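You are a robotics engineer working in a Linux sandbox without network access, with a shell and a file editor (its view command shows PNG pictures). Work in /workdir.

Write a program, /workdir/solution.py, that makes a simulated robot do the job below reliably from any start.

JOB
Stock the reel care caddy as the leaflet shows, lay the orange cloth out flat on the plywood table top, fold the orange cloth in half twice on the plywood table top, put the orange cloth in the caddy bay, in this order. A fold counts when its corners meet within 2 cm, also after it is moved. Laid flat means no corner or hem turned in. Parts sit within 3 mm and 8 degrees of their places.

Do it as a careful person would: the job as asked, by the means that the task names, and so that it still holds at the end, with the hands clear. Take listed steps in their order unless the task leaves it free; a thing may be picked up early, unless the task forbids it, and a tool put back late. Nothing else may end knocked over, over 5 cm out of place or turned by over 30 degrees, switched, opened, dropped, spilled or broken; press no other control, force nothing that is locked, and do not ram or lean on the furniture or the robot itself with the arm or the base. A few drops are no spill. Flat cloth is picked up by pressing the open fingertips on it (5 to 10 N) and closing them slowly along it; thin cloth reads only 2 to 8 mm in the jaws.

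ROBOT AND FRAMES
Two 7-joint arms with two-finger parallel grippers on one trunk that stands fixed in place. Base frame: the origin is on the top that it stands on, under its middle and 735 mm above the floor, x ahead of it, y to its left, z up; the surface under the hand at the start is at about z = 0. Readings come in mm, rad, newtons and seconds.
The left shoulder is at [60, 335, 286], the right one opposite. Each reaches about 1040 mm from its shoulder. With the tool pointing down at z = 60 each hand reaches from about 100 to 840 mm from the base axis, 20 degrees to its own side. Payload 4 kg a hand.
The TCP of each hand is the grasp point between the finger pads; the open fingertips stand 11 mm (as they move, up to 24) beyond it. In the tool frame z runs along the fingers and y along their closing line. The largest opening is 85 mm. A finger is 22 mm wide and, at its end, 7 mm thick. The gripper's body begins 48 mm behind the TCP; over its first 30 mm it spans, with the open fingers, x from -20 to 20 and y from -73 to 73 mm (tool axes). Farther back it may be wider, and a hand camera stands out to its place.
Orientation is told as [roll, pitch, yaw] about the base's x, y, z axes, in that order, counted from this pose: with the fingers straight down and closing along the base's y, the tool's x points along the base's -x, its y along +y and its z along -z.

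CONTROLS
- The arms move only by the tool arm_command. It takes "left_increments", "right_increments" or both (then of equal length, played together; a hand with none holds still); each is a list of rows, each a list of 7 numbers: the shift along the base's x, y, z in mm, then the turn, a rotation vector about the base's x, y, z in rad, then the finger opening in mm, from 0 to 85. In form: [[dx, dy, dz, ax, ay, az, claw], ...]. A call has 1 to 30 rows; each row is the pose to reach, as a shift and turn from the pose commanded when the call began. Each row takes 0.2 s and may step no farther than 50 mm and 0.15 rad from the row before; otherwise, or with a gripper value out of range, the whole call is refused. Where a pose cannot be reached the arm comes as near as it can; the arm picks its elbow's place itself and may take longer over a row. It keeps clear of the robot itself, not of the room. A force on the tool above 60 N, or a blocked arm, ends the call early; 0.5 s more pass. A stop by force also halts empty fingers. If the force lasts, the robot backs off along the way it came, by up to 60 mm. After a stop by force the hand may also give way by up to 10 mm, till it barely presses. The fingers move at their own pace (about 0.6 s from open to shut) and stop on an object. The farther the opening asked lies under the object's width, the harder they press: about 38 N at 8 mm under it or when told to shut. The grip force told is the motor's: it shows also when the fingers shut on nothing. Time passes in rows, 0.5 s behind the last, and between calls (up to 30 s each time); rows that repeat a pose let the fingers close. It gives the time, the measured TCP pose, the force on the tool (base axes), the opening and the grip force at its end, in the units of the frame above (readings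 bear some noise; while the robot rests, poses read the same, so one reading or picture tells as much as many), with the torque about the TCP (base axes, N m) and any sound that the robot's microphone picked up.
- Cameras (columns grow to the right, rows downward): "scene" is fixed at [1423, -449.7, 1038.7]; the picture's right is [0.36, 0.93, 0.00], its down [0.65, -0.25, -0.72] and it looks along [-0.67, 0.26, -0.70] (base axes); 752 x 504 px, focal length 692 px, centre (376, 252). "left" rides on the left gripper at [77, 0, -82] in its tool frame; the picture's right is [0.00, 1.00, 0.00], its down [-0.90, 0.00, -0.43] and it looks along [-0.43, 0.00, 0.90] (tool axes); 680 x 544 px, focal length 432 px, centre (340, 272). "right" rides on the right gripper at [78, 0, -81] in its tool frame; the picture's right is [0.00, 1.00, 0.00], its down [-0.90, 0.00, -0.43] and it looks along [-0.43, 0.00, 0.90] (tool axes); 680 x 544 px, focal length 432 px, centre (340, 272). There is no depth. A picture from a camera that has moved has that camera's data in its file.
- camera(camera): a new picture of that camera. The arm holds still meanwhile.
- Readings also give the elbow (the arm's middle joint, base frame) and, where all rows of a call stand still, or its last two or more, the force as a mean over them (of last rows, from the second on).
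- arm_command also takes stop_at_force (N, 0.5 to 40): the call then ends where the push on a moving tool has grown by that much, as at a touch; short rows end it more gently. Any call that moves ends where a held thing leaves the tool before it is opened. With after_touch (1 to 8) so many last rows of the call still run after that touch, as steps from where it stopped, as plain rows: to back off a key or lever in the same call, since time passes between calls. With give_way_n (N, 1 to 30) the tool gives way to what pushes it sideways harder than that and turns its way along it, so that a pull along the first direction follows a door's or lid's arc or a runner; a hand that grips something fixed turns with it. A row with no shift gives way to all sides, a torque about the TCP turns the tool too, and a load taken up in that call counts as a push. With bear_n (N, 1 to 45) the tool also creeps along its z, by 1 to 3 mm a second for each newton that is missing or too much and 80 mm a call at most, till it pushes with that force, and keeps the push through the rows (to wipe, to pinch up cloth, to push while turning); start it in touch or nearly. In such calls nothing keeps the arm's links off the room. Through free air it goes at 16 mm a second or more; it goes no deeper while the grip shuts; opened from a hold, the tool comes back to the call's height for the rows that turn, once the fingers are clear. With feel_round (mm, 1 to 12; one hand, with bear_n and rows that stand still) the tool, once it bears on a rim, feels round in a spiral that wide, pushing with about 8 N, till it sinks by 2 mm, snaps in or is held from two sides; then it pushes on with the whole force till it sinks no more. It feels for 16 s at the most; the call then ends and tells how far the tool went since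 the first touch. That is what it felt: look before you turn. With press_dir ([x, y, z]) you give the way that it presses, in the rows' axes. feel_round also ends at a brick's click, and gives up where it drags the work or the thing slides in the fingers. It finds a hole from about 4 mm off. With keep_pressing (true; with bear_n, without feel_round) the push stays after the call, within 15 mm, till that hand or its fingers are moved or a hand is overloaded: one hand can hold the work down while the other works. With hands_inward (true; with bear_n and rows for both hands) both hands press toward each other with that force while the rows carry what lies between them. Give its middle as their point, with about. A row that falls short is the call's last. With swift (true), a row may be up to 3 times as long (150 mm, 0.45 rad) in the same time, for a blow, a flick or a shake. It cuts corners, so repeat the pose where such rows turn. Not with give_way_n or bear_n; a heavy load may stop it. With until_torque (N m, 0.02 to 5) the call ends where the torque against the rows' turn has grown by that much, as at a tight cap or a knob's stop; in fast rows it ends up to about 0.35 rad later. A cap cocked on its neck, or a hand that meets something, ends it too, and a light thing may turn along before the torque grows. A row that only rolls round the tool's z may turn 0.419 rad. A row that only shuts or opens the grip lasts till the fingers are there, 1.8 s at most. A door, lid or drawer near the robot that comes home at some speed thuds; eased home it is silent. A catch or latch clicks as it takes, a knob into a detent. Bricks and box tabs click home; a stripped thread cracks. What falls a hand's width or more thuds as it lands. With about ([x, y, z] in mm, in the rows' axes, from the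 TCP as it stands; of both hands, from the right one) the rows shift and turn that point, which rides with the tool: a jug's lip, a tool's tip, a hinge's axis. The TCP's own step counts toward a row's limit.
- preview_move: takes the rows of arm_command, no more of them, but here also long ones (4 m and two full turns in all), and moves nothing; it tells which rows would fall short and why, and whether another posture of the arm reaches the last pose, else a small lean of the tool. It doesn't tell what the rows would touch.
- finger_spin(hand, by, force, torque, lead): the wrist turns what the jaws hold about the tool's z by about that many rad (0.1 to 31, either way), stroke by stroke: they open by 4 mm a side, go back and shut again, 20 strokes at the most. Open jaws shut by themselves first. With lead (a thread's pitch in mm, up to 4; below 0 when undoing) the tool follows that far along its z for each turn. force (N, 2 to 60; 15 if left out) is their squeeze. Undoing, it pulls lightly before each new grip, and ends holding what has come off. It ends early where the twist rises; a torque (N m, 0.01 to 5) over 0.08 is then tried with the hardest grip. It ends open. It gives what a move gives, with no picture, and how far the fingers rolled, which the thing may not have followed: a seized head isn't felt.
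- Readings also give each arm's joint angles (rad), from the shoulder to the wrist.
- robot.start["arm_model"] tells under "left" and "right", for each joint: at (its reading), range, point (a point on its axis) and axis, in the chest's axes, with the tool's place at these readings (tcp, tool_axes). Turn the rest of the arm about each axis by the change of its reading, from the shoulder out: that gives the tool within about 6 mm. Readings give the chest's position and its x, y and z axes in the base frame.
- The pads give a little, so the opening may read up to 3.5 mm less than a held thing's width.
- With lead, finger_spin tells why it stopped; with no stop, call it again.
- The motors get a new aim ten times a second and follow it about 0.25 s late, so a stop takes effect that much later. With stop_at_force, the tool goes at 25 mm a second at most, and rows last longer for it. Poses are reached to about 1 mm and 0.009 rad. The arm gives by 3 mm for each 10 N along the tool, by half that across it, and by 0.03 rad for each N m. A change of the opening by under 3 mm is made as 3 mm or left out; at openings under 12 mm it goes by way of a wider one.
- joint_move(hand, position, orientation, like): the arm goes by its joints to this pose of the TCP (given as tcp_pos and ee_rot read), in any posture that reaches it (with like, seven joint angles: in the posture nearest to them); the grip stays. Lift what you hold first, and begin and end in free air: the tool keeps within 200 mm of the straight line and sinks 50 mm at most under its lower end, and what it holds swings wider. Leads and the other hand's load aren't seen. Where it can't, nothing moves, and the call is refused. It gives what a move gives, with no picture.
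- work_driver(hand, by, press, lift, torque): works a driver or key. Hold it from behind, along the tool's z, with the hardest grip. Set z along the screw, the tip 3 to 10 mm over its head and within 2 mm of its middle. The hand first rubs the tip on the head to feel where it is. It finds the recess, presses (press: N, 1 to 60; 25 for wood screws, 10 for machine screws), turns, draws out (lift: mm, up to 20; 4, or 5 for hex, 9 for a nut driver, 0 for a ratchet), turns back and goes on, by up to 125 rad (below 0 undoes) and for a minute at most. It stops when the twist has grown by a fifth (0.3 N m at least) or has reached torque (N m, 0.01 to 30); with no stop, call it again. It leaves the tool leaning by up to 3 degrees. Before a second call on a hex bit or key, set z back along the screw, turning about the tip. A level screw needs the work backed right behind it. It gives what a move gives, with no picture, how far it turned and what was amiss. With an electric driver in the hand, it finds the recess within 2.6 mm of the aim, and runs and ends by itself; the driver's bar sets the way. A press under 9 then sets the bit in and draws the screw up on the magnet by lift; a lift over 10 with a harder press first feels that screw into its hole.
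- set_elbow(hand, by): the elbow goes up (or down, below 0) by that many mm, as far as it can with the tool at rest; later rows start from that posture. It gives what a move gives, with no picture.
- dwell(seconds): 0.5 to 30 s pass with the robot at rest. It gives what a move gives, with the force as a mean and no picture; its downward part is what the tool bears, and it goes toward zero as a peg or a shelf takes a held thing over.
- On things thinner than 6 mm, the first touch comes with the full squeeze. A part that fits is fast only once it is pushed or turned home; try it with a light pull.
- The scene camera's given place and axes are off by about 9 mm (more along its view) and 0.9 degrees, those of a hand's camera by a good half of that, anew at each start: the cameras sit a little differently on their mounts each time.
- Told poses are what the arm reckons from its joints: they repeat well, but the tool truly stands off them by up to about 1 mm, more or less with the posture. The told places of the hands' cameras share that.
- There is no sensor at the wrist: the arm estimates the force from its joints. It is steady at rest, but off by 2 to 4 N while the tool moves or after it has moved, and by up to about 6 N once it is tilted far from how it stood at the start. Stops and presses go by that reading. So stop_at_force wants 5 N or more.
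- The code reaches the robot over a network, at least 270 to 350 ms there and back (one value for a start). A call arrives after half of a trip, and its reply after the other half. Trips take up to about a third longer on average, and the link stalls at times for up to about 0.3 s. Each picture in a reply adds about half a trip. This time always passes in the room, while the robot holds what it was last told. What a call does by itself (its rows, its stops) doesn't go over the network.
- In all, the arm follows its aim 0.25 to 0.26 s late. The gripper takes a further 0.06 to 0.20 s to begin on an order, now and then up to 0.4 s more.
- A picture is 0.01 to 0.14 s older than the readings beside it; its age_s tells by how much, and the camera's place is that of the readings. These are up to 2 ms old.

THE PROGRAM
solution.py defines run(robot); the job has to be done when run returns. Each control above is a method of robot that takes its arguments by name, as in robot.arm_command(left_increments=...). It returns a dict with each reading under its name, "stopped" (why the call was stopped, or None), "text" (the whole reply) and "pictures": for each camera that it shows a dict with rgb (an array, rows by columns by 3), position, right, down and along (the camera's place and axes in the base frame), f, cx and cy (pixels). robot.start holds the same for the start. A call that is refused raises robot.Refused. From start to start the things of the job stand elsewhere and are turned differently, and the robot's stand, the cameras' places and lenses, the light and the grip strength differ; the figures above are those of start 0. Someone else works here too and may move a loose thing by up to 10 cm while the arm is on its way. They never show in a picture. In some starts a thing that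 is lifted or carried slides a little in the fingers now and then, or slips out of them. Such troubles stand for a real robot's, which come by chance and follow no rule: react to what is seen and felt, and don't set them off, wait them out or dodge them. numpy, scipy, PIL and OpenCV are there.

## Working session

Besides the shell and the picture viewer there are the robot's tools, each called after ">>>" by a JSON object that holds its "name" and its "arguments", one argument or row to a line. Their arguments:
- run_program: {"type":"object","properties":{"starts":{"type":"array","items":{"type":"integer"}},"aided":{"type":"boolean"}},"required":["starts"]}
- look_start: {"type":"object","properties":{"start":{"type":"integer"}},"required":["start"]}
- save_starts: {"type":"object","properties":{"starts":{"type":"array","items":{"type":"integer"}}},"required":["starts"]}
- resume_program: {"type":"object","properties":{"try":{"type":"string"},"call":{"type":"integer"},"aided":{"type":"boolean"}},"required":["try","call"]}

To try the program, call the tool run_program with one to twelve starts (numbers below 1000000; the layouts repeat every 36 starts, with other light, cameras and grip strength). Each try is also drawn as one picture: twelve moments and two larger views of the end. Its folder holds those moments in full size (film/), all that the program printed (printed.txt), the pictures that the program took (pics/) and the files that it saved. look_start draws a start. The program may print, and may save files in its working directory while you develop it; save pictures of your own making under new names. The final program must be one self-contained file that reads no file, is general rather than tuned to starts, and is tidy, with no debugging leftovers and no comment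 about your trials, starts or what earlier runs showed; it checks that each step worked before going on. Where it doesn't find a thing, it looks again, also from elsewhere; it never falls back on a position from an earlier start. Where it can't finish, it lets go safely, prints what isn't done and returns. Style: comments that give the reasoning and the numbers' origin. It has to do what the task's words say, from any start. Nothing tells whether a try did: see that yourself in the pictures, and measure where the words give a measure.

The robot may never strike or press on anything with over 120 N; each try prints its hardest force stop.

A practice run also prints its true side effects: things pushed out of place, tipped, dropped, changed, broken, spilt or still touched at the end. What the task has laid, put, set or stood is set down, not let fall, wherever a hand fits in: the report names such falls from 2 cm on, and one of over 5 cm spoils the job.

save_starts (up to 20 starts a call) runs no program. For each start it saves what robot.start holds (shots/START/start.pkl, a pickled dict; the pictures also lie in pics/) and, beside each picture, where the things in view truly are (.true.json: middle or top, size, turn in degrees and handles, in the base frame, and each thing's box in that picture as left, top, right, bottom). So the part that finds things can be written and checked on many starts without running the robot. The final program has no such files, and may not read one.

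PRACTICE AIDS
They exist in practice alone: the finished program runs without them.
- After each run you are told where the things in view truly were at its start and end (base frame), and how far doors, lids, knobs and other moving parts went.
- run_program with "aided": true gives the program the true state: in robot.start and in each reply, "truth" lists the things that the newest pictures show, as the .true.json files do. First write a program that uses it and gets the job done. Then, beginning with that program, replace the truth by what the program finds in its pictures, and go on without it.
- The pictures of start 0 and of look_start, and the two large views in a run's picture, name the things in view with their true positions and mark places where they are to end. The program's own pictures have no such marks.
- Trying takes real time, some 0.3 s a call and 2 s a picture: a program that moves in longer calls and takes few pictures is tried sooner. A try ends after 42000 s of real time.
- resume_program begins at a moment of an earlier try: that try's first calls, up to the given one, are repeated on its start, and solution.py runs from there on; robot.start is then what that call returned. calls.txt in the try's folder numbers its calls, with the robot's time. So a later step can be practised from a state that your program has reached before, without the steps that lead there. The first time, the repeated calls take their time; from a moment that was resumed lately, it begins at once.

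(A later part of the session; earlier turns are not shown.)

```bash
cd /workdir && cat src/85_fold.py src/90_run.py src/82_spread.py
```

```text
# ------------------------------------------------------- folding and stowing the cloth

GAUGED = 18.0           # the pads reach this far into the loose corner, along both its hems


def well_folded(outline, length, most=12):
    """Layers that lie apart make the outline larger than the folded cloth, or askew; a pleat that
    hides a corner dents it. A good fold is 3 mm over size, since its layers stand off the table."""
    return (np.abs(outline.excess(length, SIDE / 2) - [2, 2, 2, 2, 0]).max() < most
            and outline.inside(border_of(outline.quad(), 50)).min() > -10)


class Folding(Spreading):
    """Folds the flat cloth twice and lays it in the bay."""

    def __init__(self, rig, bench):
        super().__init__(rig, bench)
        self.loose = None     # from the folded cloth's middle toward its loose corners
        self.end = None       # the same toward the end that the second fold lays on top
        self.refusals = 0     # how often it lay flat, but not so that a fold was likely to hold
        for u in (200, 0, 400, -200):
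            if bench.edge is None:
                self.view_of(to_base(bench.frame(), (u, -300, 0)), 440)
        if bench.edge is None:
            raise Trouble("the table's edge wasn't found")
        self.places = edge_places(bench, SIDE, (0, folding_over))

        def next_slide(lane, end):
            quad = hem_first(laid_quad(lane, FOLD), -end * toward(lane.heading))
            return least_cost(itertools.islice(free_slides(
                bench, [(cost, quad, place) for cost, place in self.places[::2]]), 1), 30)

        self.fold_lanes = Lanes(bench, FOLD, next_slide)

    def ready_to_fold(self, outline):
        """A plan for the first fold, after sliding the cloth in reach; or None, after spreading it anew.

        Corners keep their curl, however hard they are pressed. That does no harm under two layers,
        but at the end that comes on top, a curl of over 6 mm stands up or tucks in.
        """
        quad, curls = outline.quad(), self.curls(outline.quad())
        risks = [2 * max(*np.roll(curls, k)[:2] - 2.5, 0) for k in range(4)]
        terms = risks, self.held.trail if self.held else np.zeros(3), 5 + 3 * self.refusals
        for _ in range(3):
            plan = fold_plan(self.bench, self.fold_lanes, quad, *terms)
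            if plan:
                return plan
            places = fold_places(self.bench, self.fold_lanes, quad, *terms)
            if not self.slide([(cost, *hems) for cost, place in places
                               for hems in zip(each_hem(quad), each_hem(place))]):
                break
            outline = self.look()
            quad = hem_first(outline.quad(), axis_of(quad))
            if not outline.is_flat():
                break
        # Its best hem is brought to one side; if there is none, the curls are turned down.
        flip = min(risks) > terms[2]
        self.refusals += 1
        self.wanted = axis_of(each_hem(quad)[np.argmin(risks)]) * (not flip)
        self.spread(self.look(), flip)
        return None

    def first_fold(self, outline):
        """Lift the cloth by its middle line, so that its halves hang face to face, and lay it
        down so. Gives the outline of the folded cloth, or None."""
        plan = self.ready_to_fold(outline)
        hold = plan and self.pinch(plan[0], RidgeHold)
        if not hold:
            return None
        _, lane, way, self.end = plan
        # A corner that curls the wrong way may be tucked under at first; the drag bends it back.
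        for rise in (way[:-4], way[-2:-6:-1]):
            self.carry(hold, rise, 25)
            self.lower(hold, way[-4:])
        self.withdraw(HANDS, 14, -32 * lane.trail)
        self.spot, self.held, self.wanted = laid_quad(lane, FOLD).mean(0), lane, np.zeros(3)
        self.loose, self.doubled, self.refusals = lane.trail, True, self.refusals // 2
        outline = self.look(400)
        return outline if well_folded(outline, SIDE) else None

    def shift(self, jobs):
        """Slide the folded cloth for one of these jobs; gives its quad then, or None."""
        # Where no hand can turn it all the way, it is first drawn nearer.
        slid = self.slide(jobs) or self.slide([(cost, quad, quad + (target - quad).mean(0) / 2)
                                               for cost, quad, target in jobs])
        if slid is None:
            return None
        self.loose = turn(slid[1]) @ self.loose
        return hem_first(self.look(360).quad(), axis_of(slid[0]))

    def to_the_edge(self, quad, places, jut, clamps):
        """Slide the cloth to one of these places, where the quad's first hem juts over the table's
        edge. Gives its quad then and a plan for each clamp (aside, then) on that hem."""
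        bench, length, taper = self.bench, length_of(quad), taper_of(quad)
        for attempt in range(6):
            quad = self.shift([(cost, quad, target) for cost, target in at_the_edge(bench, places, jut)])
            if quad is None:
                break
            if attempt < 2 and length > 200 and abs(taper_of(quad) - taper) > 14:
                # A strip that is turned far buckles on one side; a pull at its far end draws it out.
                far = np.roll(quad, 2, 0)
                drawn = self.shift([(0, far, far + 70 * axis_of(quad))])
                quad = quad if drawn is None else np.roll(drawn, 2, 0)
                continue
            axis = axis_of(quad)
            quad[:2] -= axis * max(length - length_of(quad) - 3, 0)   # what hangs down doesn't show
            juts = bench.overhang(quad[:2])
            if abs(juts.mean() - jut) < 3 and np.ptp(juts) < 15 and axis @ bench.edge[1] > np.cos(0.14):
                plans = [clamp_plan(bench, quad, *clamp) for clamp in clamps]
                if all(plans):
                    return quad, plans
        return None, None

    def loose_side(self, quad):
        """1 if the loose corners are at the right end of the quad's first hem, else -1."""
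        return np.sign((quad[1] - quad[0]) @ self.loose)

    def take_hem(self, plan, thinnest, thickest=np.inf):
        """Close the pads on the hem and, if it reads that thick, lay it as planned; True then.
        The jaws read 2.4 on two layers, 3.1 on three, 4.0 on four and 4.7 on five."""
        rig, (_, hand, take, lay, leave) = self.rig, plan
        if not self.alone(hand, take[0]):
            return False
        rig.go(hand, *take[1:-1])
        if rig.go(hand, take[-1], stop_at_force=10):   # the reckoned force jumps at times
            rig.go(hand, take[-1], stop_at_force=10)
        rig.go(hand, *(changed(rig.pose(hand), opening=opening) for opening in (34, 20, 0, 0)))
        right = thinnest < rig.width(hand) < thickest
        if right and lay:
            self.follow({hand: lay[:-5]}, 18)
            rig.wait(0.5)   # till it hangs still
            self.follow({hand: lay[-5:]}, 13)
            rig.go(hand, *leave, step=10)
        else:
            rig.go(hand, take[-1], *take[::-1], step=25)
        return right

    def second_fold(self, outline):
        """Lay one end of the strip on the other. Gives the outline of the folded cloth, or None."""
        quad = hem_first(outline.quad(), -self.end)
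        # The loose corners stray least if the hand is a little nearer to them.
        clamps = [(13 * self.loose_side(quad), folding_over)]
        for jut in (JUT, JUT + 4):   # a layer that the pads miss lies farther back
            quad, plans = self.to_the_edge(quad, self.places, jut, clamps)
            if not plans:
                break
            if self.take_hem(plans[0], 1.8):
                self.spot = self.spot + self.bench.edge[1] * SIDE / 4
                outline = self.look(320)
                return outline if well_folded(outline, SIDE / 2) else None
            quad = hem_first(self.look(360).quad(), axis_of(quad))
        return None

    def stow(self, outline):
        """Carry the cloth by the side where all four layers end, and lay it in the bay. No picture
        shows the inner corners: they meet if the pads find just four layers at the loose corner."""
        bench, quad = self.bench, hem_first(outline.quad(), -self.loose)
        self.loose = self.loose + bench.edge[1]
        seen = self.view_of(to_base(bench.frame(), (0, 40, 0)), 360)
        if seen:
            bench.follow_caddy(*seen, 0.24)   # the containers hide much of the rack now
        side = self.loose_side(quad)
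        clamps = [(side * (SIDE / 4 + 11 - GAUGED), gauging), (side * 13, into_bay)]
        _, plans = self.to_the_edge(quad, edge_places(bench, SIDE / 2, *clamps), GAUGED + 1.5, clamps)
        if not (plans and self.take_hem(plans[0], 3.55, 4.45) and self.take_hem(plans[1], 3.55)):
            return False
        self.spot = to_base(bench.frame(), at(BAY_MIDDLE, 0))
        outline = self.look(320)
        local = from_base(bench.frame(), outline.border)[:, :2] - BAY_MIDDLE
        return (np.abs(local) < BAY_HALF + 6).all() and well_folded(outline, SIDE / 2, 19)

# ----------------------------------------------------------------------------- the job

STEPS = ["stocking the caddy", "laying the cloth flat", "its first fold", "its second fold",
         "putting it in the bay"]


def put_cloth_away(rig, bench, steps):
    """Spread, fold and stow the cloth; a step that fails its check is begun again from flat."""
    bench.map_room()
    cloth = Folding(rig, bench)
    while True:
        steps[:] = STEPS[1:]
        done = cloth.flatten()
        for step in (cloth.first_fold, cloth.second_fold, cloth.stow):
            del steps[0]
            done = step(done)
            if not done:
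                break
        else:
            steps.clear()
            return


def let_go_safely(rig):
    """Lower whatever is still held till it rests, and open the fingers."""
    for hand in HANDS:
        pose = rig.pose(hand)
        if rig.read[hand + "_grip_force"] > 8 and rig.width(hand) > 1.1:
            rig.feel_down(hand, changed(pose, z=tip_drop(pose) + 4), 6)
            rig.go(hand, changed(rig.pose(hand), opening=min(rig.width(hand) + 20, WIDE)))


def run(robot):
    rig, steps = Rig(robot), list(STEPS)
    try:
        bench = survey(rig)
        Stocking(rig, bench).stock()
        put_cloth_away(rig, bench, steps)
        travel_both(rig, bench, {hand: parking(hand) for hand in HANDS})
    except Exception as trouble:   # whatever it was, the hands must end empty and clear
        print(f"Not done: {', '.join(steps)} ({trouble})")
        let_go_safely(rig)
        unwind_both(rig)
# ----------------------------------------------------------------- spreading the cloth

PATIENCE = 2400.0       # seconds after which no new attempt is begun


class Spreading(Handling):
    """Lays the cloth out flat, where it can be taken up for the first fold."""

    def __init__(self, rig, bench):
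        super().__init__(rig, bench)
        self.doubled = False  # whether it lies bent back along the line that it last hung from
        self.chance = np.random.default_rng(0)   # so that a choice that fails isn't repeated

        self.wanted = np.zeros(3)   # from its middle toward a hem that is to lie at one side

        def next_pinch(lane, flip):
            # It is best taken by the opposite hem next; above all if it was turned over, which
            # leaves the held hem doubled.
            costs = [least_cost(hem_pinches(bench, hem), 8) for hem in each_hem(laid_quad(lane, SPREAD))]
            return costs[2] if flip else 0.4 * costs[2] + 0.6 * min(costs)

        self.lanes = Lanes(bench, SPREAD, next_pinch)

    def stretch(self, hold, widest):
        """Move the hands apart till the cloth between them is taut, but no wider than that."""
        rig, along = self.rig, toward(hold.heading)
        for _ in range(8):
            hold.span = widest
            rig.move({hand: [pose] for hand, pose in hold.poses(hold.middle, hold.heading, 0).items()},
                     22, stop_at_force=6)
            hold.span = dist(*(fingertip(rig.pose(hand)) for hand in HANDS))
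            pull = (rig.force("left") - rig.force("right")) @ along / 2
            if pull > 2.5 or hold.span > widest - 5 or not all(map(self.holding, HANDS)):
                break
        hold.span -= 4 + 2 * max(pull, 0)   # the arms give by about 1 mm a newton each

    def lay(self, hold, way, lane):
        """Follow the way that Hold.way_to gave, or its end; its last five places are the lane."""
        self.carry(hold, way[:-4])
        self.lower(hold, way[-4:-2] if self.doubled else way[-4:])
        self.spot, self.held = laid_quad(lane, SPREAD).mean(0), lane
        self.wanted = hold.turning(lane) @ self.wanted * (not self.doubled)

    def was_held(self, point):
        """Whether the cloth has just hung from the hem that lies there."""
        return self.held is not None and (point - self.held.middle) @ self.held.trail < 70

    def staleness(self, a, b):
        """What speaks against these tips because the cloth has just hung from them."""
        near = sum(self.was_held(tip.point) for tip in (a, b))
        return 0.8 * near if self.doubled else 0.6 * (near == 2)

    def lane_for(self, hold, flip):
        return self.lanes.best(hold, flip, lambda lane: 8 * abs(hold.turns_over(lane) - (2 * flip - 1))
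                               + 12 * (hold.turning(lane) @ self.wanted)[0] ** 2)

    def spread_plans(self, outline, flip):
        """Ways to hang the cloth from two tips, best first: neighbouring true corners are best.
        It is to be laid with its other face up if flip."""
        pairs, plans = [], []
        for a, b in itertools.combinations(outline.corners(), 2):
            apart = dist(a.point, b.point) / SIDE
            merit = (a.score + b.score + 0.7 * min(apart, 1) - 8 * max(apart - 1.03, 0)
                     - 3 * max(0.85 * np.sqrt(outline.area) / SIDE - apart, 0))
            pairs += [(self.chance.normal(0, 0.07) + self.staleness(a, b) * (not flip) - merit, a, b)] * (apart > 0.4)
        for flaw, a, b in cheapest(pairs):
            if flaw + 0.15 > least_cost(plans, np.inf):
                break
            ends = [corner_spots(outline, a, b.point, PINCH_INSET), corner_spots(outline, b, a.point, PINCH_INSET)]
            for cost, poses in pinch_pairs(self.bench, ends, 2):
                hold = HemHold(poses, outline.centre)
                hold.span = max(hold.span - PINCH, SPREAD.span)
                extra, lane, way = self.lane_for(hold, flip)
                if lane:
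                    plans.append((flaw + 0.1 * cost + 0.05 * extra, poses, lane, way))
        return cheapest(plans)

    def spread(self, outline, flip):
        """Hang the cloth from two pinches, stretch it and lay it down."""
        plans = self.spread_plans(outline, flip)
        if not plans:
            self.drag(outline)
            return
        _, poses, lane, way = plans[0]
        hold = self.pinch(poses, functools.partial(HemHold, centre=outline.centre))
        if hold is None:
            return
        if hold.span < SPREAD.span - 20:   # the way was planned for hands that far apart
            pinched, hold.middle = {hand: [self.rig.pose(hand)] for hand in HANDS}, way[0][0]
            self.stretch(hold, SPREAD.span)
            if hold.span < SPREAD.span - 20:
                _, lane, way = self.lane_for(hold, flip)
            if lane is None:
                self.rig.move(pinched, 22)
                self.smooth_out(HANDS)
                self.drag(self.look())
                return
        easiest = min(range(2, len(way) - 4), key=lambda k: max(
            dist(way[k][0], shoulder) for shoulder in SHOULDER.values()))
        self.carry(hold, way[:easiest + 1])
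        if all(map(self.holding, HANDS)):
            self.stretch(hold, 1.3 * SIDE)
        # Held by opposite corners it is wider than planned; it must then sag to fit the lane.
        while hold.span > SPREAD.span + 40 and not (
                hold.can_follow(self.bench, way[easiest:]) and self.bench.cloth_room(
                    lane.middle + np.outer([-1, 1], toward(lane.heading)) * (hold.span / 2 + 50)).min() > 15):
            hold.span -= 30
        self.doubled = hold.turns_over(lane) >= 0.5
        self.lay(hold, way[easiest:], lane)
        if self.doubled:
            self.let_slip(hold, lane)
        else:
            self.smooth_out(HANDS)

    def let_slip(self, hold, lane):
        """Let go of a hem that is bent back over the cloth, so that it falls forward."""
        stations = [(hold.poses(lane.middle + lane.trail * back + UP * up, hold.heading, 0), opening)
                    for back, up, opening in ((45, 30, 0), (35, 26, 24), (20, 20, 24), (-10, 14, 24), (-10, 90, 24))]
        self.rig.move({hand: [changed(poses[hand], opening=opening) for poses, opening in stations]
                       for hand in HANDS}, 12)

    def drag(self, outline):
        """With one hand, hang the cloth from a tip and lay it where both arms reach it."""
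        options = [(cost - 3 * corner.score, hand, pose) for corner in outline.corners() for hand in HANDS
                   for cost, pose in pinch_poses(self.bench, hand, corner_spots(
                       outline, corner, outline.centre, 15))[:2]]
        for _, hand, pose in cheapest(options, 8):
            _, lane, way = self.lanes.best(Hold({hand: pose}), False)
            if lane:
                hold, self.doubled = self.pinch({hand: pose}), False
                if hold:
                    self.lay(hold, way, lane)
                    self.withdraw([hand], PINCH)
                return
        raise Trouble("the cloth lies where no hand can pinch it")

    def sweep(self, corner, inward, shortfall):
        """Brush a corner outward. A tip that only stands up is then pressed flat; on a corner
        that is tucked under, that would set the crease."""
        self.stroke(at(corner + inward * (2 * shortfall + 30), 6), at(corner + inward * 9, 4),
                    -4 * inward if shortfall < 14 else None)

    def faults(self, outline):
        """The corners that are turned in, of cloth that is open enough to tell them."""
        if self.doubled and outline.area > 0.78 * SIDE ** 2:
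            return [fault for fault in outline.turned_in() if not self.was_held(fault[0])]
        return outline.turned_in() if outline.hems_lie_out() else []

    def tidy(self, outline):
        """Brush out the corners that are turned in, while that helps; gives the outline then."""
        earlier = np.inf
        while True:
            faults = self.faults(outline)
            total = sum(shortfall + 10 for *_, shortfall in faults)
            if not 0 < total < earlier - 6:
                return outline
            for fault in faults:
                self.sweep(*fault)
            outline, earlier = self.look(), total

    def flatten(self):
        """Spread the cloth till it lies flat; gives its outline then."""
        misses = 0
        while self.rig.read["clock"] < PATIENCE:
            outline = self.tidy(self.look())
            if outline.is_flat():
                return outline
            # What brushing doesn't turn out is tucked under. A tuck may fall open as it hangs;
            # a small one that hasn't done so keeps its crease, and must be brought to the top.
            creased = any(shortfall < 22 and not self.was_held(point)
                          for point, _, shortfall in self.faults(outline))
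            misses = 0 if self.doubled else misses + (outline.area > 0.86 * SIDE ** 2)
            self.spread(outline, not self.doubled and (creased or misses > 3))
        raise Trouble("the cloth doesn't come to lie flat")
```

```bash
cd /workdir && cat src/80_handling.py src/77_edge.py
```

```text
# ------------------------------------------------------------------ handling the cloth

class Handling:
    """The looks and moves that all work on the cloth is made of."""

    def __init__(self, rig, bench):
        self.rig, self.bench = rig, bench
        self.spot = None      # where the cloth was last seen or laid
        self.held = None      # the lane that it was last laid in, while it still lies there

    def alone(self, hand, goal):
        """One hand goes to the goal, the other out of its way."""
        return travel_both(self.rig, self.bench, {hand: goal, other(hand): parking(other(hand))})

    def view_of(self, spot, height, short=0.2):
        """(hand, view) of the spot from that height, or from the next that is clear; or None."""
        hand = nearer_hand(spot)
        for height in range(height, 601, 40):
            pose = overlook(hand, spot, height, short)
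            if pose is not None and self.bench.clearance(hand, pose) > 15 and self.alone(hand, pose):
                view = self.rig.look(hand)
                self.bench.find_edge(hand, view)
                return hand, view
        return None

    def look(self, height=560):
        """Look down on the cloth till a picture shows all of it; search the table if need be."""
        spots = [to_base(self.bench.frame(), (u, v, 0)) for u, v in
                 ((380, 0), (380, -250), (380, 250), (0, -250), (-380, 0))]
        for spot in [self.spot] * (self.spot is not None) + spots:
            outline = None
            for aim in ((height, 0.2), (600, 0.22), (600, 0.08)):
                seen = self.view_of(spot, *aim)
                outline = seen and see_cloth(self.bench, *seen, spot) or outline
                if outline is None and aim[0] == 600:
                    break
                if outline is not None:
                    spot = self.spot = outline.centre
                    if outline.whole:
                        break
            if outline is not None:
                return outline
            height = 600
        raise Trouble("the cloth wasn't found")

    def curls(self, quad):
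        """How far each corner's tip curls up, by two close views 60 mm apart."""
        rig, curls = self.rig, np.zeros(4)
        for k, corner in enumerate(quad):
            inward = unit(quad.mean(0) - corner)
            seen = self.view_of(corner + 20 * inward, 240, 0.1)
            if seen:
                hand, first = seen
                here = rig.pose(hand)
                rig.go(hand, max((changed(here, by=at(axes_of(here)[:, 1], 0) * aside) for aside in (-60, 60)),
                                 key=lambda pose: self.bench.clearance(hand, pose)))
                curls[k] = curl_of(first, rig.look(hand), corner, inward)
        return curls

    def holding(self, hand):
        return self.rig.opening[hand] == 0 and self.rig.width(hand) > 1.1

    def mind_the_leaflet(self):
        """Before a hand goes lower: an elbow that has strayed aside would come down on it."""
        for hand in filter(self.bench.behind_the_rack, HANDS):
            self.rig.raise_elbow(hand)

    def touch_down(self, poses):
        """Bring the fingertips to 5 mm over these poses; False if they can't get there."""
        hover = {hand: reaching(hand, changed(pose, by=120 * UP)) for hand, pose in poses.items()}
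        if not travel_both(self.rig, self.bench, {hand: hover.get(hand, parking(hand)) for hand in HANDS}):
            return False
        for up, step in ((22, 45), (5, 8)):
            self.mind_the_leaflet()
            self.rig.move({hand: [changed(pose, by=up * UP)] for hand, pose in poses.items()}, step)
        return True

    def bear(self, changes, force, steps):
        """Press the fingertips on the table while each hand goes to its (opening, shift)."""
        ways = {}
        for hand, (opening, shift) in changes.items():
            here = self.rig.pose(hand)
            ways[hand] = [here] * 7    # the push takes over a second to build up
            for share in np.minimum(np.arange(1, steps + 3) / steps, 1):
                pose = changed(here, opening=here[6] + (opening - here[6]) * share, by=shift * share)
                ways[hand].append(changed(pose, by=UP * (tip_drop(pose) - tip_drop(here))))
        self.rig.move(ways, bear_n=force, press_dir=[0, 0, -1])

    def pinch(self, poses, kind=Hold):
        """Press the open fingertips on the cloth and close them slowly; gives the hold or None."""
        rig = self.rig
        if not self.touch_down(poses):
            return None
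        # The cloth between two hands can't stretch: the inner fingertips stay where they are.
        self.bear({hand: (0, way * PINCH / 2) for hand, way in toward_each_other(poses).items()}, 8, 5)
        hold = kind({hand: rig.pose(hand) for hand in poses})
        rig.move({hand: [changed(rig.pose(hand), by=12 * UP)] for hand in poses})
        if all(map(self.holding, poses)):
            return hold
        self.smooth_out(poses)
        return None

    def withdraw(self, hands, opening, away=np.zeros(3)):
        rig = self.rig
        rig.move({hand: [changed(rig.pose(hand), opening=opening)] * 2
                  + [reaching(hand, changed(rig.pose(hand), opening=opening, by=by))
                     for by in (away + 15 * UP, away + 100 * UP)] for hand in hands}, 25)

    def smooth_out(self, hands):
        """Undo the pinches: the fingertips press on the cloth as they open, and pull it flat."""
        rig, opening = self.rig, PINCH + 8
        rig.move({hand: [changed(rig.pose(hand), by=-8 * UP)] for hand in hands}, 8)
        ways = toward_each_other({hand: rig.pose(hand) for hand in hands})
        self.bear({hand: (opening, -way * opening / 2) for hand, way in ways.items()}, 5, 6)
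        self.withdraw(hands, opening)

    def follow(self, ways, step):
        """Carry the cloth along each hand's poses. Where it slips out of a hand the call ends;
        then go on, so that the other hand still lays it down."""
        hand, first = next(iter(ways)), 0
        for _ in range(3):
            stopped = self.rig.move({hand: way[first:] for hand, way in ways.items()}, step)
            if "left the tool" not in (stopped or ""):
                break
            spans = [dist(pose[:3], self.rig.pose(hand)[:3]) for pose in ways[hand][first:]]
            first += min(np.argmin(spans) + 1, len(spans) - 1)

    def carry(self, hold, places, step=22.0):
        """Move the hold through these places."""
        stations = [hold.poses(*place) for place in places]
        self.follow({hand: [poses[hand] for poses in stations] for hand in hold.hands}, step)
        hold.middle, hold.heading, _ = places[-1]

    def lower(self, hold, places):
        """Lay the hanging cloth down through these places."""
        self.rig.wait(0.5)   # till it hangs still
        for place in places:
            self.mind_the_leaflet()
            self.carry(hold, [place], 18)

    def stroke(self, first, last, pull):
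        """Pass the shut fingertips from one point to the other. Unless pull is None, they then
        press on the cloth there and shift by that much."""
        rig, options = self.rig, []
        for hand, turned, far, tilt in itertools.product(HANDS, (0, -1, 1), np.arange(0, 1, 0.1), (0, 0.3)):
            lean = outward(hand, last) * far + unit(at(last - first, 0)) * tilt
            poses = [touching(p, heading(outward(hand, last)) + turned, lean, 0) for p in (first, last)]
            if all(workable(self.bench, {hand: changed(pose, by=UP * up)}) for pose in poses for up in (-4, 35)):
                options.append((far + tilt + 0.1 * abs(turned), hand, poses))
        for _, hand, poses in cheapest(options, 1):
            if self.alone(hand, changed(poses[0], by=35 * UP)):
                rig.go(hand, *poses, step=12)
                if pull is not None:
                    self.bear({hand: (0, pull)}, 5, 1)
                rig.go(hand, changed(rig.pose(hand), by=40 * UP))

    def slide(self, jobs):
        """Slide the cloth for the best of these (cost, quad, target), with two fingertips pressed
        on it; gives that target and the angle turned, or None."""
        rig, plan = self.rig, slide_plan(self.bench, jobs)
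        if plan is None or not self.touch_down({plan[0]: plan[1][0]}):
            return None
        hand, poses, target = plan
        for first in range(0, len(poses) - 1, 12):   # so many fit in one call
            here = rig.pose(hand)
            way = [changed(pose, by=UP * (here[2] - poses[first][2])) for pose in poses[first + 1:first + 13]]
            rig.go(hand, *[here] * 5, *way, step=30, bear_n=5, press_dir=[0, 0, -1])
        rig.go(hand, *(reaching(hand, changed(rig.pose(hand), by=up * UP)) for up in (25, 70)))
        self.spot, self.held = target.mean(0), None
        return target, poses[-1][3] - poses[0][3]


# -------------------------------------------- planning to take folded cloth by its faces

# A pinch from above shifts folded layers against each other by 10 mm and more. So folded cloth
# is slid till a hem juts over the table's edge, and is taken there between the flat pads.
# Its four corners are listed counterclockwise, beginning with the two of that hem.
JUT = 15.5              # even limp cloth stands out this far; from 20 mm on it may hang down
PRESS_BACK = 70.0       # the fingertips slide it from there: more cloth before them would buckle

# A hand on a hem: how far its fingers are turned off square, and the side that its camera is on.
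Clamp = namedtuple("Clamp", "hand yaw side")


def axis_of(quad):
    """The way from the hem into the cloth."""
    return unit(at(quad[2] + quad[3] - quad[0] - quad[1], 0))


def length_of(quad):
    return dist(quad[:2].mean(0), quad[2:].mean(0))


def taper_of(quad):
    """By how much one side is longer than the other."""
    return dist(quad[0], quad[3]) - dist(quad[1], quad[2])


def hem_first(quad, axis):
    return max(each_hem(quad), key=lambda rolled: axis_of(rolled) @ axis)


def slide_ways(quad, target):
    """(cost, points, headings) of curves for the pressed spot. Cloth that is pulled near one end
    swings in behind like a trailer; what it must be turned beyond that may wrinkle it."""
    axes = axis_of(quad), axis_of(target)
    start, end = (at(q[:2].mean(0), 0) + axis * PRESS_BACK for q, axis in zip((quad, target), axes))
    length, span, angle = length_of(quad), dist(start, end), heading(axes[0])
    arm, limp = length / 2 - PRESS_BACK, 2 * (length / SIDE) ** 3
    swing = arm / (arm ** 2 + (length ** 2 + dist(*quad[:2]) ** 2) / 12)   # rad for each mm aside
    turned = abs(wrap(heading(axes[1]) - angle))
    t = np.linspace(0, 1, 3 + int(max(span / 16, turned / 0.08)))[:, None]
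    shares = 0, 0.35, 0.7
    for lead, tail, bulge in itertools.product(shares, shares, (0, -0.7, -0.35, 0.35, 0.7)[:5 if turned > 1 else 1]):
        aside = np.cross(UP, end - start) * bulge
        points = ((1 - t) ** 3 * start + 3 * (1 - t) ** 2 * t * (start - axes[0] * lead * span + aside)
                  + 3 * (1 - t) * t ** 2 * (end + axes[1] * tail * span + aside) + t ** 3 * end)
        angles, cost = [angle], 0.0
        for x, y, _ in np.diff(points, axis=0):
            c, s = np.cos(angles[-1]), np.sin(angles[-1])
            angles.append(angles[-1] - swing * (c * y - s * x))
            cost += np.hypot(x, y) / 500 + limp * max(c * x + s * y, 0) / 60   # pushing wrinkles it too
        forced = wrap(heading(axes[1]) - angles[-1])
        for first, last in ((0, 1), (0, 0.55), (0.3, 0.7)):
            yield (cost + abs(forced) * (limp + 0.05 / (last - first)), points,
                   angles + forced * np.clip((t[:, 0] - first) / (last - first), 0, 1))


def free_slides(bench, jobs):
    """Of all ways for these (cost, quad, target), those that keep clear: (cost, target, stations)."""
    for cost, quad, target, points, angles in cheapest(
            (cost + extra, quad, target, points, angles) for cost, quad, target in jobs
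            for extra, points, angles in slide_ways(quad, target)):
        border = from_base([*points[0, :2], angles[0]], border_of(quad, 8))
        swept = np.array([to_base([*p[:2], angle], border) for p, angle in zip(points, angles)])
        room, jut = bench.sliding_room(swept).min(1), bench.overhang(swept).max(1)
        if room.min() > min(room[0] - 3, 5) and jut.max() < max(jut[0], JUT) + 18:
            yield cost, target, list(zip(points, angles))


def pressing(bench, hand, stations, turned):
    """Poses with both fingertips on the cloth at each station, or None."""
    poses = []
    for point, angle in stations:
        way = toward(angle + turned)
        way *= np.sign(way @ outward(hand, point))
        lean = least_lean(hand, at(point, 30), way)
        poses.append(touching(at(point, 2), angle + turned, way * min(lean, 1), 70))
        if lean > 0.75 or not workable(bench, {hand: poses[-1]}):
            return None
    return poses


def slide_plan(bench, jobs):
    """(hand, poses, target) for the best of these (cost, quad, target), or None."""
    for _, target, stations in itertools.islice(free_slides(bench, jobs), 40):
        plans = []
        for hand, turned in itertools.product(HANDS, np.radians(np.arange(0, 360, 30))):
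            poses = pressing(bench, hand, stations, turned)
            if poses:
                plans.append((max(np.hypot(*pose[4:6]) + 0.05 * twist(hand, pose) ** 2 for pose in poses)
                              + 0.1 * abs(np.sin(turned)), hand, poses))
        if plans:
            return *cheapest(plans)[0][1:], target
    return None


def clamping(clamp, tip, axis, path, opening=0.0):
    """Poses for each (along the axis, up, degrees) of the path, with the fingertips that far from
    the tip, and the fingers pitched down by that much about the hem."""
    z = turn(clamp.yaw) @ axis
    x = np.cross(z, UP) * clamp.side
    poses = []
    for along, up, degrees in path:
        R = cv2.Rodrigues(np.cross(UP, axis) * np.radians(degrees))[0] @ np.column_stack([x, np.cross(z, x), z])
        poses.append(pose_of(tip + axis * along + UP * up - 24 * R[:, 2], R, opening))
    return poses


def taking(clamp, tip, axis):
    """From above, round the hem and onto it; 12 degrees keep the lower finger off the table."""
    return clamping(clamp, tip, axis, ((-40, 130, 60), (-45, 60, 25), (-35, 2, 12), (0, 2, 12)), 50)


def folding_over(bench, clamp, tip, axis, depth, length, aside):
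    """(cost, poses that lay the held hem on the far one, poses that let go). The arch is so low
    that the cloth hangs slack, and what lies on the table stays there."""
    # Stowing shifts the upper layers by 7 mm away from the loose side; most of that is made up for.
    end, axis = length + 2 - 2 * depth, turn(-np.sign(aside) * 5 / length) @ axis
    low = 15 + 9 * abs(np.sin(clamp.yaw))   # any lower, the finger would drag the layers under it
    lay = clamping(clamp, tip, axis, ((8, 25, 45), (30, 52, 80), (70, 75, 90), (130, 85, 90), (190, 75, 90),
                                      (end - 40, 52, 92), (end - 18, 27, 108), (end - 3, low - 1, 130)))
    leave = clamping(clamp, tip, axis, ((end - 1, low + 1, 130), (end - 1, low + 1, 130),
                                        (end + 35, low + 3, 130), (end + 45, 80, 110)), 12)
    return [(0, lay, leave)]


def into_bay(bench, clamp, tip, axis, depth, length, aside):
    """The same for hanging the cloth and laying it along the bay. It lands 20 mm inside one wall
    and is dragged 40 mm, which pulls it straight. Close to its shoulder the hand must slant."""
    caddy, hang = bench.frame(), length - depth
    for (steep, pitch), way in itertools.product(((90, 55), (90, 68), (70, 55), (55, 55), (45, 50)), (-1, 1)):
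        trail = toward(caddy[2]) * way
        middle = to_base(caddy, at(BAY_MIDDLE, BAY_Z)) + np.cross(trail, UP) * aside
        end = middle + trail * (BAY_HALF[0] - 60 - hang)
        near = middle + trail * np.clip((tip - middle) @ trail, -110, 110)   # round the arm's foot
        lift = clamping(clamp, tip, axis, ((8, 30, 45), (35, 90, 80), (70, hang + 70, 90)))
        over = clamping(clamp, near, unit(axis + trail), ((0, hang + 62, max(steep, 70)),))
        bend = (90 - steep) / 3   # from slanting fingers it hangs that far before them
        down = clamping(clamp, end, trail, (
            (hang + 50 - bend, hang + 55, steep), (hang + 48 - bend, hang + 15, steep),
            (hang + 10 - bend, hang - 25, steep), (70, 65, steep - (steep - pitch) / 7),
            (25, 28, (steep + pitch) / 2), (0, 11, pitch)))
        leave = clamping(clamp, end, trail, ((-1, 12, pitch), (-1, 12, pitch), (-28, 18, pitch + 7),
                                             (-32, 90, min(steep, 75))), 16)
        yield (pitch - steep + 35) / 60 + 0.03 * twist(clamp.hand, down[0]) ** 2, lift + over + down, leave


def gauging(bench, clamp, tip, axis, depth, length, aside):
    """The same for a hem that is only gauged. Pads that are turned would cover less of it."""
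    return [(10 * clamp.yaw ** 2, [], [])] if abs(clamp.yaw) < 0.3 else []


def clamp_plan(bench, quad, aside, then):
    """(cost, hand, poses to take the hem, to lay it, to let go) or None. The hand takes it that
    far to the right of its middle; then is one of the three functions above."""
    axis, hem, plans = axis_of(quad), at(quad[:2].mean(0), 0), []
    for yaw, hand, side in itertools.product(np.radians([0, -7, 7, -14, 14, -21, 21, -28, 28, -35, 35]), HANDS, (-1, 1)):
        if 3 * yaw ** 2 > least_cost(plans, np.inf):
            break
        # The pad is 22 mm wide; its nearer corner stays 2.5 mm off the table.
        clamp, tip = Clamp(hand, yaw, side), hem + at(quad[1] - quad[0], 0) * aside / (SIDE / 2)
        depth = (bench.overhang(tip) - 2.5 - 11 * abs(np.sin(yaw))) / (axis @ bench.edge[1])
        take = taking(clamp, tip + axis * depth, axis)
        if all(can_take(hand, pose) for pose in take):
            for cost, lay, leave in then(bench, clamp, tip + axis * depth, axis, depth, length_of(quad), aside):
                knots = unwound(hand, take + lay + leave)
                # Bench.clearance takes the bay as filled to the brim.
                if all(workable(bench, {hand: changed(pose, z=max(pose[2], 70))}, 4)
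                       for pose in [*knots, *(knots[1:] + knots[:-1]) / 2]):
                    plans.append((cost + 3 * yaw ** 2 + 0.03 * twist(hand, take[-1]) ** 2
                                  + 4 * max(wrist_bend(hand, take[-2]) - 1.75, 0), hand, take, lay, leave))
                    break
    return cheapest(plans)[0] if plans else None


def edge_places(bench, length, *clamps):
    """(cost, quad) of places at the edge where cloth of that length can be taken in each of these
    ways (aside, then), and 20 mm to either side of which it can too."""
    middle, inward = bench.edge
    quads = [rectangle(middle + np.cross(inward, UP) * along - inward * JUT, inward, length, SIDE / 2)
             for along in np.arange(-700, 701, 20)]
    costs = np.array([0 if bench.sliding_room(border_of(quad, 10)).min() > -10 else np.inf for quad in quads])
    for clamp in clamps:
        for k in np.flatnonzero(costs < np.inf):
            costs[k] += (clamp_plan(bench, quads[k], *clamp) or [np.inf])[0]
    return [(2 * cost, quad) for cost, quad in zip(maximum_filter1d(costs, 3), quads) if cost < np.inf]


def at_the_edge(bench, places, jut):
    """The places, moved to where the edge was last seen."""
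    inward = bench.edge[1]
    hems = [(cost, at(quad[:2].mean(0), 0), length_of(quad)) for cost, quad in places]
    return [(cost, rectangle(hem + inward * (bench.overhang(hem) - jut), inward, length, SIDE / 2))
            for cost, hem, length in hems]
```

```bash
cd /workdir && cat dev/x8.py dev/hook.py | cut -c1-200
```

```text
import json
def ev(kind, **k):
    print('EV', json.dumps(dict(kind=kind, n=PROXY.n, t=round(RIG.read['clock']), **k), default=lambda x: np.round(x, 2).tolist()))
def cloth_now():
    t = PROXY.truth.get('orange cloth') or {}
    return dict(own=t.get('own_corners'), open=t.get('lies_open'), top=t.get('top_z'))
class TimeUp(BaseException): pass
LIMIT = 900
def wrapm(owner, name, after, before=None):
    f = owner[name] if isinstance(owner, dict) else getattr(owner, name)
    def g(*a, **k):
        if before: before(*a, **k)
        r = f(*a, **k)
        try: after(r, *a, **k)
        except Exception: traceback.print_exc(file=sys.stdout)
        return r
    owner.__setitem__(name, g) if isinstance(owner, dict) else setattr(owner, name, g)
def in_time(*a, **k):
    if RIG.read['clock'] > LIMIT: raise TimeUp()
_ri = Rig.__init__
def _rinit(self, robot):
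    global RIG
    RIG = self; _ri(self, robot)
Rig.__init__ = _rinit
wrapm(Handling, 'look', lambda ol, *a, **k: ev('look', area=ol.area / SIDE ** 2, whole=bool(ol.whole), quad=ol.quad()[:, :2], **cloth_now()))
def _plans(r, self, outline, flip):
    if r: c, poses, lane, way = r[0]; over = HemHold(poses, outline.centre).turns_over(lane); print("NOTE spread", round(c, 2), [(fingertip(q)[:2].round(), round(np.degrees(wrap(q[3] - Hold(poses).hea
wrapm(Spreading, 'spread_plans', _plans, in_time)
wrapm(Spreading, 'drag', lambda r, *a: print('NOTE drag'))
wrapm(Spreading, 'stretch', lambda r, s, hold, *a: print('NOTE stretch', round(hold.span), a))
wrapm(Spreading, 'sweep', lambda r, s, p, inward, short: print("NOTE sweep", p[:2].round(), short))
wrapm(Spreading, 'tidy', lambda r, *a: ev('tidied', says=bool(r.is_flat()), faults=[(f[0][:2], f[2]) for f in a[0].faults(r)], **cloth_now()))
wrapm(Handling, 'pinch', lambda r, s, poses, *a: print('NOTE pinch', bool(r), [round(RIG.width(h), 1) for h in poses], [q.round(2).tolist() for q in poses.values()]))
wrapm(Handling, 'slide', lambda r, *a: print('NOTE slid', r and (r[0][:, :2].round().tolist(), round(r[1], 2))))
def _curls(r, s, quad):
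    own = np.array(cloth_now()['own']); ev('curls', seen=r, true=[own[np.linalg.norm(own - c, axis=1).argmin(), 2] for c in quad], quad=quad[:, :2])
wrapm(Handling, 'curls', _curls)
wrapm(Folding, 'ready_to_fold', lambda r, s, ol: print('NOTE ready', r and (r[1], r[3]), 'refusals', s.refusals, s.wanted))
_note = Rig.note
def note(s, reply):
    s.least = min(getattr(s, 'least', 99), reply.get('right_gripper_width', 99)); return _note(s, reply)
Rig.note = note
_th = Folding.take_hem
def take_hem(s, plan, *lim):
    RIG.least = 99; r = _th(s, plan, *lim)
    if plan[3]: print('NOTE hem', r, RIG.least); return r
    reads = [RIG.least]; x = unit(at(axes_of(plan[2][-1])[:, 0], 0)); x *= np.sign(x @ (s.spot - plan[2][-1][:3])); before = cloth_now()['own']
    for by in (7, -7):
        RIG.least = 99; _th(s, (0, plan[1], [changed(p, by=x * by) for p in plan[2]], [], []), *lim); reads.append(RIG.least)
    RIG.robot.camera(camera='scene'); own = np.array(cloth_now()['own']); gap = np.linalg.norm((own[:, None] - own)[..., :2], axis=2).max()
    ev('gauge', says=bool(r), reads=reads, gap=gap, before=before, own=own, tip=fingertip(changed(plan[2][-1], opening=0)), x=x, inward=s.bench.edge[1])
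    return gap < 24
Folding.take_hem = take_hem
def _pair(s, outline):
    q = outline.quad(); c = q[np.argmax(q @ (s.loose + s.bench.edge[1]))]; inward = unit(q.mean(0) - c); seen = s.view_of(c + 20 * inward, 240, 0.1)
    if seen:
        n = PROXY.n; here = RIG.pose(seen[0]); RIG.go(seen[0], changed(here, by=at(axes_of(here)[:, 1], 0) * 60))
        ev('top', seen=curl_of(seen[1], RIG.look(seen[0]), c, inward), first=n, corner=c, inward=inward, **cloth_now())
def _carried(r, s, hold, places):
    if isinstance(hold, HemHold): print('NOTE landing', [RIG.pose(h).round(2).tolist() for h in HANDS])
    if isinstance(hold, RidgeHold):
        RIG.robot.camera(camera='scene'); ev('landed', lane=[*places[-1][0][:2], places[-1][1]], w=[RIG.width(h) for h in HANDS], **cloth_now())
wrapm(Handling, 'lower', _carried)
def _follow(s, ways, step):
    if len(ways) == 1 and step == 18: print('NOTE clamped', RIG.width(next(iter(ways))))
wrapm(Handling, 'follow', lambda *a: None, _follow)
wrapm(Spreading, 'spread', lambda r, s, ol, flip: print('NOTE laid', flip, s.doubled))
wrapm(Folding, 'to_the_edge', lambda r, s, *a: print('NOTE edge', r[1] and (s.bench.overhang(r[0][:2]), [(c[0], c[2][-1]) for c in r[1]]), s.bench.edge))
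wrapm(globals(), 'well_folded', lambda r, ol, L, *a: ev('folded', ok=bool(r), L=L, excess=ol.excess(L, SIDE / 2), area=ol.area / SIDE ** 2, **cloth_now()))
wrapm(Folding, 'first_fold', lambda r, *a: ev('fold1', ok=bool(r)))
wrapm(Folding, 'second_fold', lambda r, *a: ev('fold2', ok=bool(r)))
wrapm(Folding, 'stow', lambda r, *a: ev('stowed', ok=bool(r), **cloth_now()), _pair)
wrapm(Bench, 'follow_caddy', lambda r, *a: print('follow_caddy', r))
def dev_run(robot):
    rig, steps = Rig(robot), list(STEPS); bench = survey(rig); ev('surveyed')
    try: Stocking(rig, bench).stock(); ev('stocked')
    except Exception: traceback.print_exc(file=sys.stdout); ev('stockfail'); let_go_safely(rig)
    save_state(rig, bench)
    try: put_cloth_away(rig, bench, steps); ev('done')
    except TimeUp: ev('timeup')
    finally: save_state(rig, bench, 'state_end.pkl')
    travel_both(rig, bench, {hand: parking(hand) for hand in HANDS})


# ======================= dev harness
import sys, os, time, pickle, traceback
np.set_printoptions(precision=2, suppress=True, linewidth=200)
class _Proxy:
    def __init__(s, robot):
        s.r, s.start, s.Refused, s.n, s.np, s.t0 = robot, robot.start, robot.Refused, 0, 0, time.time(); s.truth = {}
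        s.keep(robot.start)
    def keep(s, rep):
        for t in rep.get('truth') or []: s.truth[t['name']] = t
    def __getattr__(s, name):
        f = getattr(s.r, name)
        def call(**kw):
            s.n += 1
            try: rep = f(**kw)
            except s.Refused as e:
                print('  #REFUSED', name, e); s.n -= 1; raise
            s.keep(rep)
            if name == 'camera':
                cam = kw['camera']; s.last = rep['pictures'][cam]; pic = dict(s.last); s.np += 1
                pic['truth'] = rep.get('truth'); pic['cam'] = cam; pic['read'] = {k: v for k, v in rep.items() if k not in ('pictures', 'truth')}
                pic['rgb'] = cv2.imencode('.jpg', np.ascontiguousarray(pic['rgb']), [1, 97, cv2.IMWRITE_JPEG_SAMPLING_FACTOR, 0x111111])[1]
                pickle.dump(pic, open('c%03d.pkl' % s.n, 'wb')); print('  #%d picture %s' % (s.n, cam))
            elif name != 'preview_move':
                hands = [h for h in HANDS if h + '_increments' in kw or kw.get('hand') == h] or []
                opts = {k: v for k, v in kw.items() if 'increments' not in k and k not in ('hand', 'position', 'orientation', 'like')}
                o = '  #%d %.0fs/%.0fr %s %s' % (s.n, rep.get('clock', 0), time.time() - s.t0, name if name != 'arm_command' else '', opts or '')
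                for h in hands:
                    o += ' | %s %s F%s w%.1f g%.0f q3,5,6,7 %s ez%d' % (h[0], np.round(rep[h + '_tcp_pos'], 1), np.round(rep[h + '_force']).astype(int), rep[h + '_gripper_width'], rep[h + '_grip_force
                if rep.get('stopped'): o += ' STOP: ' + rep['stopped'][:110]
                for l in rep.get('text', '').split('\n'):
                    if any(w in l.lower() for w in ('sound', 'heard', 'thud', 'short', 'felt', 'note')): o += ' TXT: ' + l[:160]
                print(o)
            return rep
        return call
_run = run
def run(robot):
    global PROXY
    out = sys.stdout; sys.stdout = open('log.txt', 'w', buffering=1); PROXY = _Proxy(robot)
    try: (dev_run if 'dev_run' in globals() else _run)(PROXY)
    except Exception:
        traceback.print_exc(file=sys.stdout); print(traceback.format_exc()[-300:], file=out)
    sys.stdout = out
def save_state(rig, bench, name='state.pkl'):
    pickle.dump(dict(mount=rig.mount, bench=vars(bench)), open(name, 'wb'))
def load_state(rig, path):
    d = pickle.load(open(path, 'rb')); rig.mount = d['mount']; bench = Bench(); vars(bench).update(d['bench']); return bench
_survey = survey
def survey(rig):
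    bench = _survey(rig); save_state(rig, bench)
    print('survey', bench.caddy, bench.leaflet, rig.mount)
    return bench
def _show(x):
    if isinstance(x, Sighting): return 'S(%s %s %.2f)' % (np.round(x.foot, 1), np.round(x.axis, 2), x.score)
    if isinstance(x, Part): return x.name
    if isinstance(x, (float, np.floating)): return '%.2f' % x
    if isinstance(x, (tuple, list)): return '(' + ', '.join(map(_show, x[:6])) + ')'
    if isinstance(x, np.ndarray): return str(np.round(x, 2)) if x.size < 13 else 'arr'
    if isinstance(x, (str, int, bool, np.bool_, type(None))): return str(x)
    return '.'
def trace(owner, name, args=True):
    f = owner[name] if isinstance(owner, dict) else getattr(owner, name)
    def g(*a, **k):
        t = time.process_time(); r = f(*a, **k)
        print('%s(%s) -> %s [%.1fs]' % (name, ', '.join(x for x in map(_show, a) if x not in ('.', 'arr')) if args else '', _show(r), time.process_time() - t)); return r
    owner.__setitem__(name, g) if isinstance(owner, dict) else setattr(owner, name, g)
for _n in ('find_in_grip', 'fit_freely', 'find_standing', 'find_lying', 'in_its_hole'): trace(globals(), _n)
for _n in ('take', 'insert', 'stand_at'): trace(Stocking, _n)
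_fr = fit_rack
def fit_rack(view, pose, free_height=False):
    r = _fr(view, pose, free_height); print('fit_rack %.2f' % r[0], np.round((r[1] - pose) * [1, 1, 100], 2)); return r
```

```bash
cd /workdir && for s in 0 2 3 6 9 10 13 15 17 19 24 31; do echo "== $s"; grep -E "curls|gauge|top |NOTE (ready|hem)" runs/058_start$s/log.txt | cut -c1-230; done
```

```text
== 0
EV {"kind": "curls", "n": 338, "t": 878, "seen": [-3.5, 1.5, 0.0, -0.5], "true": [1.0, 4.0, 3.0, 1.0], "quad": [[634.43, 50.87], [634.11, -259.66], [944.5, -262.03], [940.72, 47.79]]}
NOTE ready (Lane(middle=array([790., -30.,   0.]), heading=np.float64(-1.5707963267948966), trail=array([-1., -0.,  0.])), array([ 0., -1.,  0.])) refusals 0 [0. 0. 0.]
NOTE hem True 2.4
EV {"kind": "gauge", "n": 433, "t": 1109, "says": false, "reads": [3.5, 3.1, 2.4], "gap": 34.40930106817051, "before": [[352.0, -425.0, -6.0], [339.0, -403.0, 3.0], [358.0, -432.0, 13.0], [347.0, -425.0, -4.0]], "own": [[353.0, -4
== 2
EV {"kind": "curls", "n": 360, "t": 895, "seen": [6.5, 1.5, 0.0, 0.0], "true": [11.0, 3.0, 2.0, 1.0], "quad": [[608.02, -172.77], [923.89, -181.51], [926.18, 122.7], [622.49, 143.99]]}
NOTE ready (Lane(middle=array([ 770., -150.,    0.]), heading=np.float64(-1.0471975511965976), trail=array([ 0.87,  0.5 , -0.  ])), array([-0.5 ,  0.87, -0.  ])) refusals 0 [0. 0. 0.]
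NOTE hem True 2.3
EV {"kind": "gauge", "n": 468, "t": 1173, "says": false, "reads": [3.1, 3.1, 2.7], "gap": 41.7612260356422, "before": [[406.0, -427.0, -1.0], [394.0, -387.0, 6.0], [404.0, -419.0, 0.0], [400.0, -415.0, -7.0]], "own": [[406.0, -429
== 3
EV {"kind": "curls", "n": 242, "t": 592, "seen": [-1.5, -1.5, 2.0, -1.0], "true": [1.0, 3.0, 7.0, 1.0], "quad": [[631.06, 74.1], [642.93, -230.45], [944.9, -223.17], [943.86, 91.25]]}
NOTE ready (Lane(middle=array([810., -70.,   0.]), heading=np.float64(-1.5707963267948966), trail=array([-1., -0.,  0.])), array([ 0., -1.,  0.])) refusals 0 [0. 0. 0.]
NOTE hem True 2.5
EV {"kind": "gauge", "n": 316, "t": 770, "says": false, "reads": [3.2, 3.2, 2.9], "gap": 27.586228448267445, "before": [[392.0, -426.0, -6.0], [401.0, -425.0, 7.0], [383.0, -405.0, 1.0], [388.0, -418.0, -6.0]], "own": [[392.0, -42
== 6
EV {"kind": "curls", "n": 218, "t": 525, "seen": [2.0, -1.0, 0.5, -1.5], "true": [10.0, 1.0, 1.0, 1.0], "quad": [[633.04, 89.8], [636.18, -219.81], [946.24, -222.11], [943.62, 92.34]]}
NOTE ready (Lane(middle=array([790., -50.,   0.]), heading=np.float64(-1.5707963267948966), trail=array([-1., -0.,  0.])), array([ 0., -1.,  0.])) refusals 0 [0. 0. 0.]
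NOTE hem True 2.4
EV {"kind": "gauge", "n": 291, "t": 705, "says": true, "reads": [3.9, 4.5, 3.6], "gap": 11.045361017187261, "before": [[401.0, -416.0, 0.0], [406.0, -426.0, 1.0], [401.0, -419.0, 4.0], [405.0, -415.0, -1.0]], "own": [[401.0, -419.
NOTE hem True 4.5
== 9
EV {"kind": "curls", "n": 252, "t": 603, "seen": [-1.0, 7.0, 3.0, 2.5], "true": [1.0, 10.0, 1.0, 6.0], "quad": [[641.94, -215.59], [946.94, -223.26], [960.61, 81.34], [649.7, 96.55]]}
NOTE ready (Lane(middle=array([790., -90.,   0.]), heading=np.float64(-0.2617993877991494), trail=array([ 0.26,  0.97, -0.  ])), array([-0.97,  0.26, -0.  ])) refusals 0 [0. 0. 0.]
== 10
EV {"kind": "curls", "n": 214, "t": 508, "seen": [-4.0, 0.0, 0.0, 1.0], "true": [1.0, 2.0, 2.0, 1.0], "quad": [[637.64, 74.58], [649.81, -236.38], [949.12, -225.51], [949.05, 81.11]]}
NOTE ready (Lane(middle=array([810., -70.,   0.]), heading=np.float64(-1.5707963267948966), trail=array([-1., -0.,  0.])), array([ 0., -1.,  0.])) refusals 0 [0. 0. 0.]
EV {"kind": "curls", "n": 344, "t": 847, "seen": [1.0, -2.0, 0.5, 0.5], "true": [3.0, 1.0, 9.0, 3.0], "quad": [[625.46, -204.33], [936.18, -204.22], [938.07, 106.64], [630.24, 106.99]]}
NOTE ready (Lane(middle=array([790., -70.,   0.]), heading=np.float64(-0.5235987755982988), trail=array([ 0.5 ,  0.87, -0.  ])), array([ 0.87, -0.5 ,  0.  ])) refusals 0 [0. 0. 0.]
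NOTE hem True 2.4
EV {"kind": "gauge", "n": 444, "t": 1122, "says": true, "reads": [4.1, 4.4, 2.0], "gap": 29.832867780352597, "before": [[504.0, -422.0, -2.0], [490.0, -421.0, 2.0], [497.0, -401.0, 2.0], [490.0, -428.0, 3.0]], "own": [[504.0, -423
== 13
EV {"kind": "curls", "n": 376, "t": 970, "seen": [20.5, 11.5, -1.5, 7.0], "true": [1.0, 18.0, 1.0, 12.0], "quad": [[621.49, 79.76], [625.24, -235.22], [939.56, -229.05], [935.28, 81.21]]}
== 15
EV {"kind": "curls", "n": 340, "t": 875, "seen": [2.5, 12.5, -2.5, 8.5], "true": [7.0, 18.0, 1.0, 15.0], "quad": [[288.39, -375.48], [496.91, -605.01], [731.75, -406.01], [521.23, -178.09]]}
NOTE ready None refusals 1 [0. 0. 0.]
== 17
EV {"kind": "curls", "n": 251, "t": 576, "seen": [-1.0, 0.0, -7.0, -2.5], "true": [1.0, 1.0, 1.0, 1.0], "quad": [[630.01, -188.37], [937.84, -193.45], [940.66, 115.85], [626.6, 126.11]]}
NOTE ready (Lane(middle=array([ 790., -170.,    0.]), heading=np.float64(-1.3089969389957472), trail=array([ 0.97,  0.26, -0.  ])), array([ 0.26, -0.97,  0.  ])) refusals 0 [0. 0. 0.]
== 19
EV {"kind": "curls", "n": 328, "t": 848, "seen": [7.5, -3.0, 15.5, -1.5], "true": [13.0, 1.0, 20.0, 1.0], "quad": [[245.71, -439.24], [468.11, -651.41], [678.93, -422.21], [450.7, -208.87]]}
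NOTE ready None refusals 1 [0. 0. 0.]
== 24
EV {"kind": "curls", "n": 224, "t": 533, "seen": [-2.0, 7.5, 1.0, 19.5], "true": [1.0, 12.0, 3.0, 28.0], "quad": [[569.99, -174.12], [887.93, -181.16], [882.05, 128.05], [586.2, 133.73]]}
NOTE ready None refusals 1 [0. 0. 0.]
EV {"kind": "curls", "n": 293, "t": 710, "seen": [-3.0, -0.5, 4.0, 8.0], "true": [1.0, 3.0, 7.0, 1.0], "quad": [[628.0, 110.89], [614.97, -201.28], [930.84, -197.44], [925.69, 111.68]]}
NOTE ready (Lane(middle=array([ 710., -170.,    0.]), heading=np.float64(-1.8325957145940461), trail=array([-0.97,  0.26, -0.  ])), array([-0.26, -0.97,  0.  ])) refusals 1 [0. 0. 0.]
NOTE hem True 2.5
== 31
```

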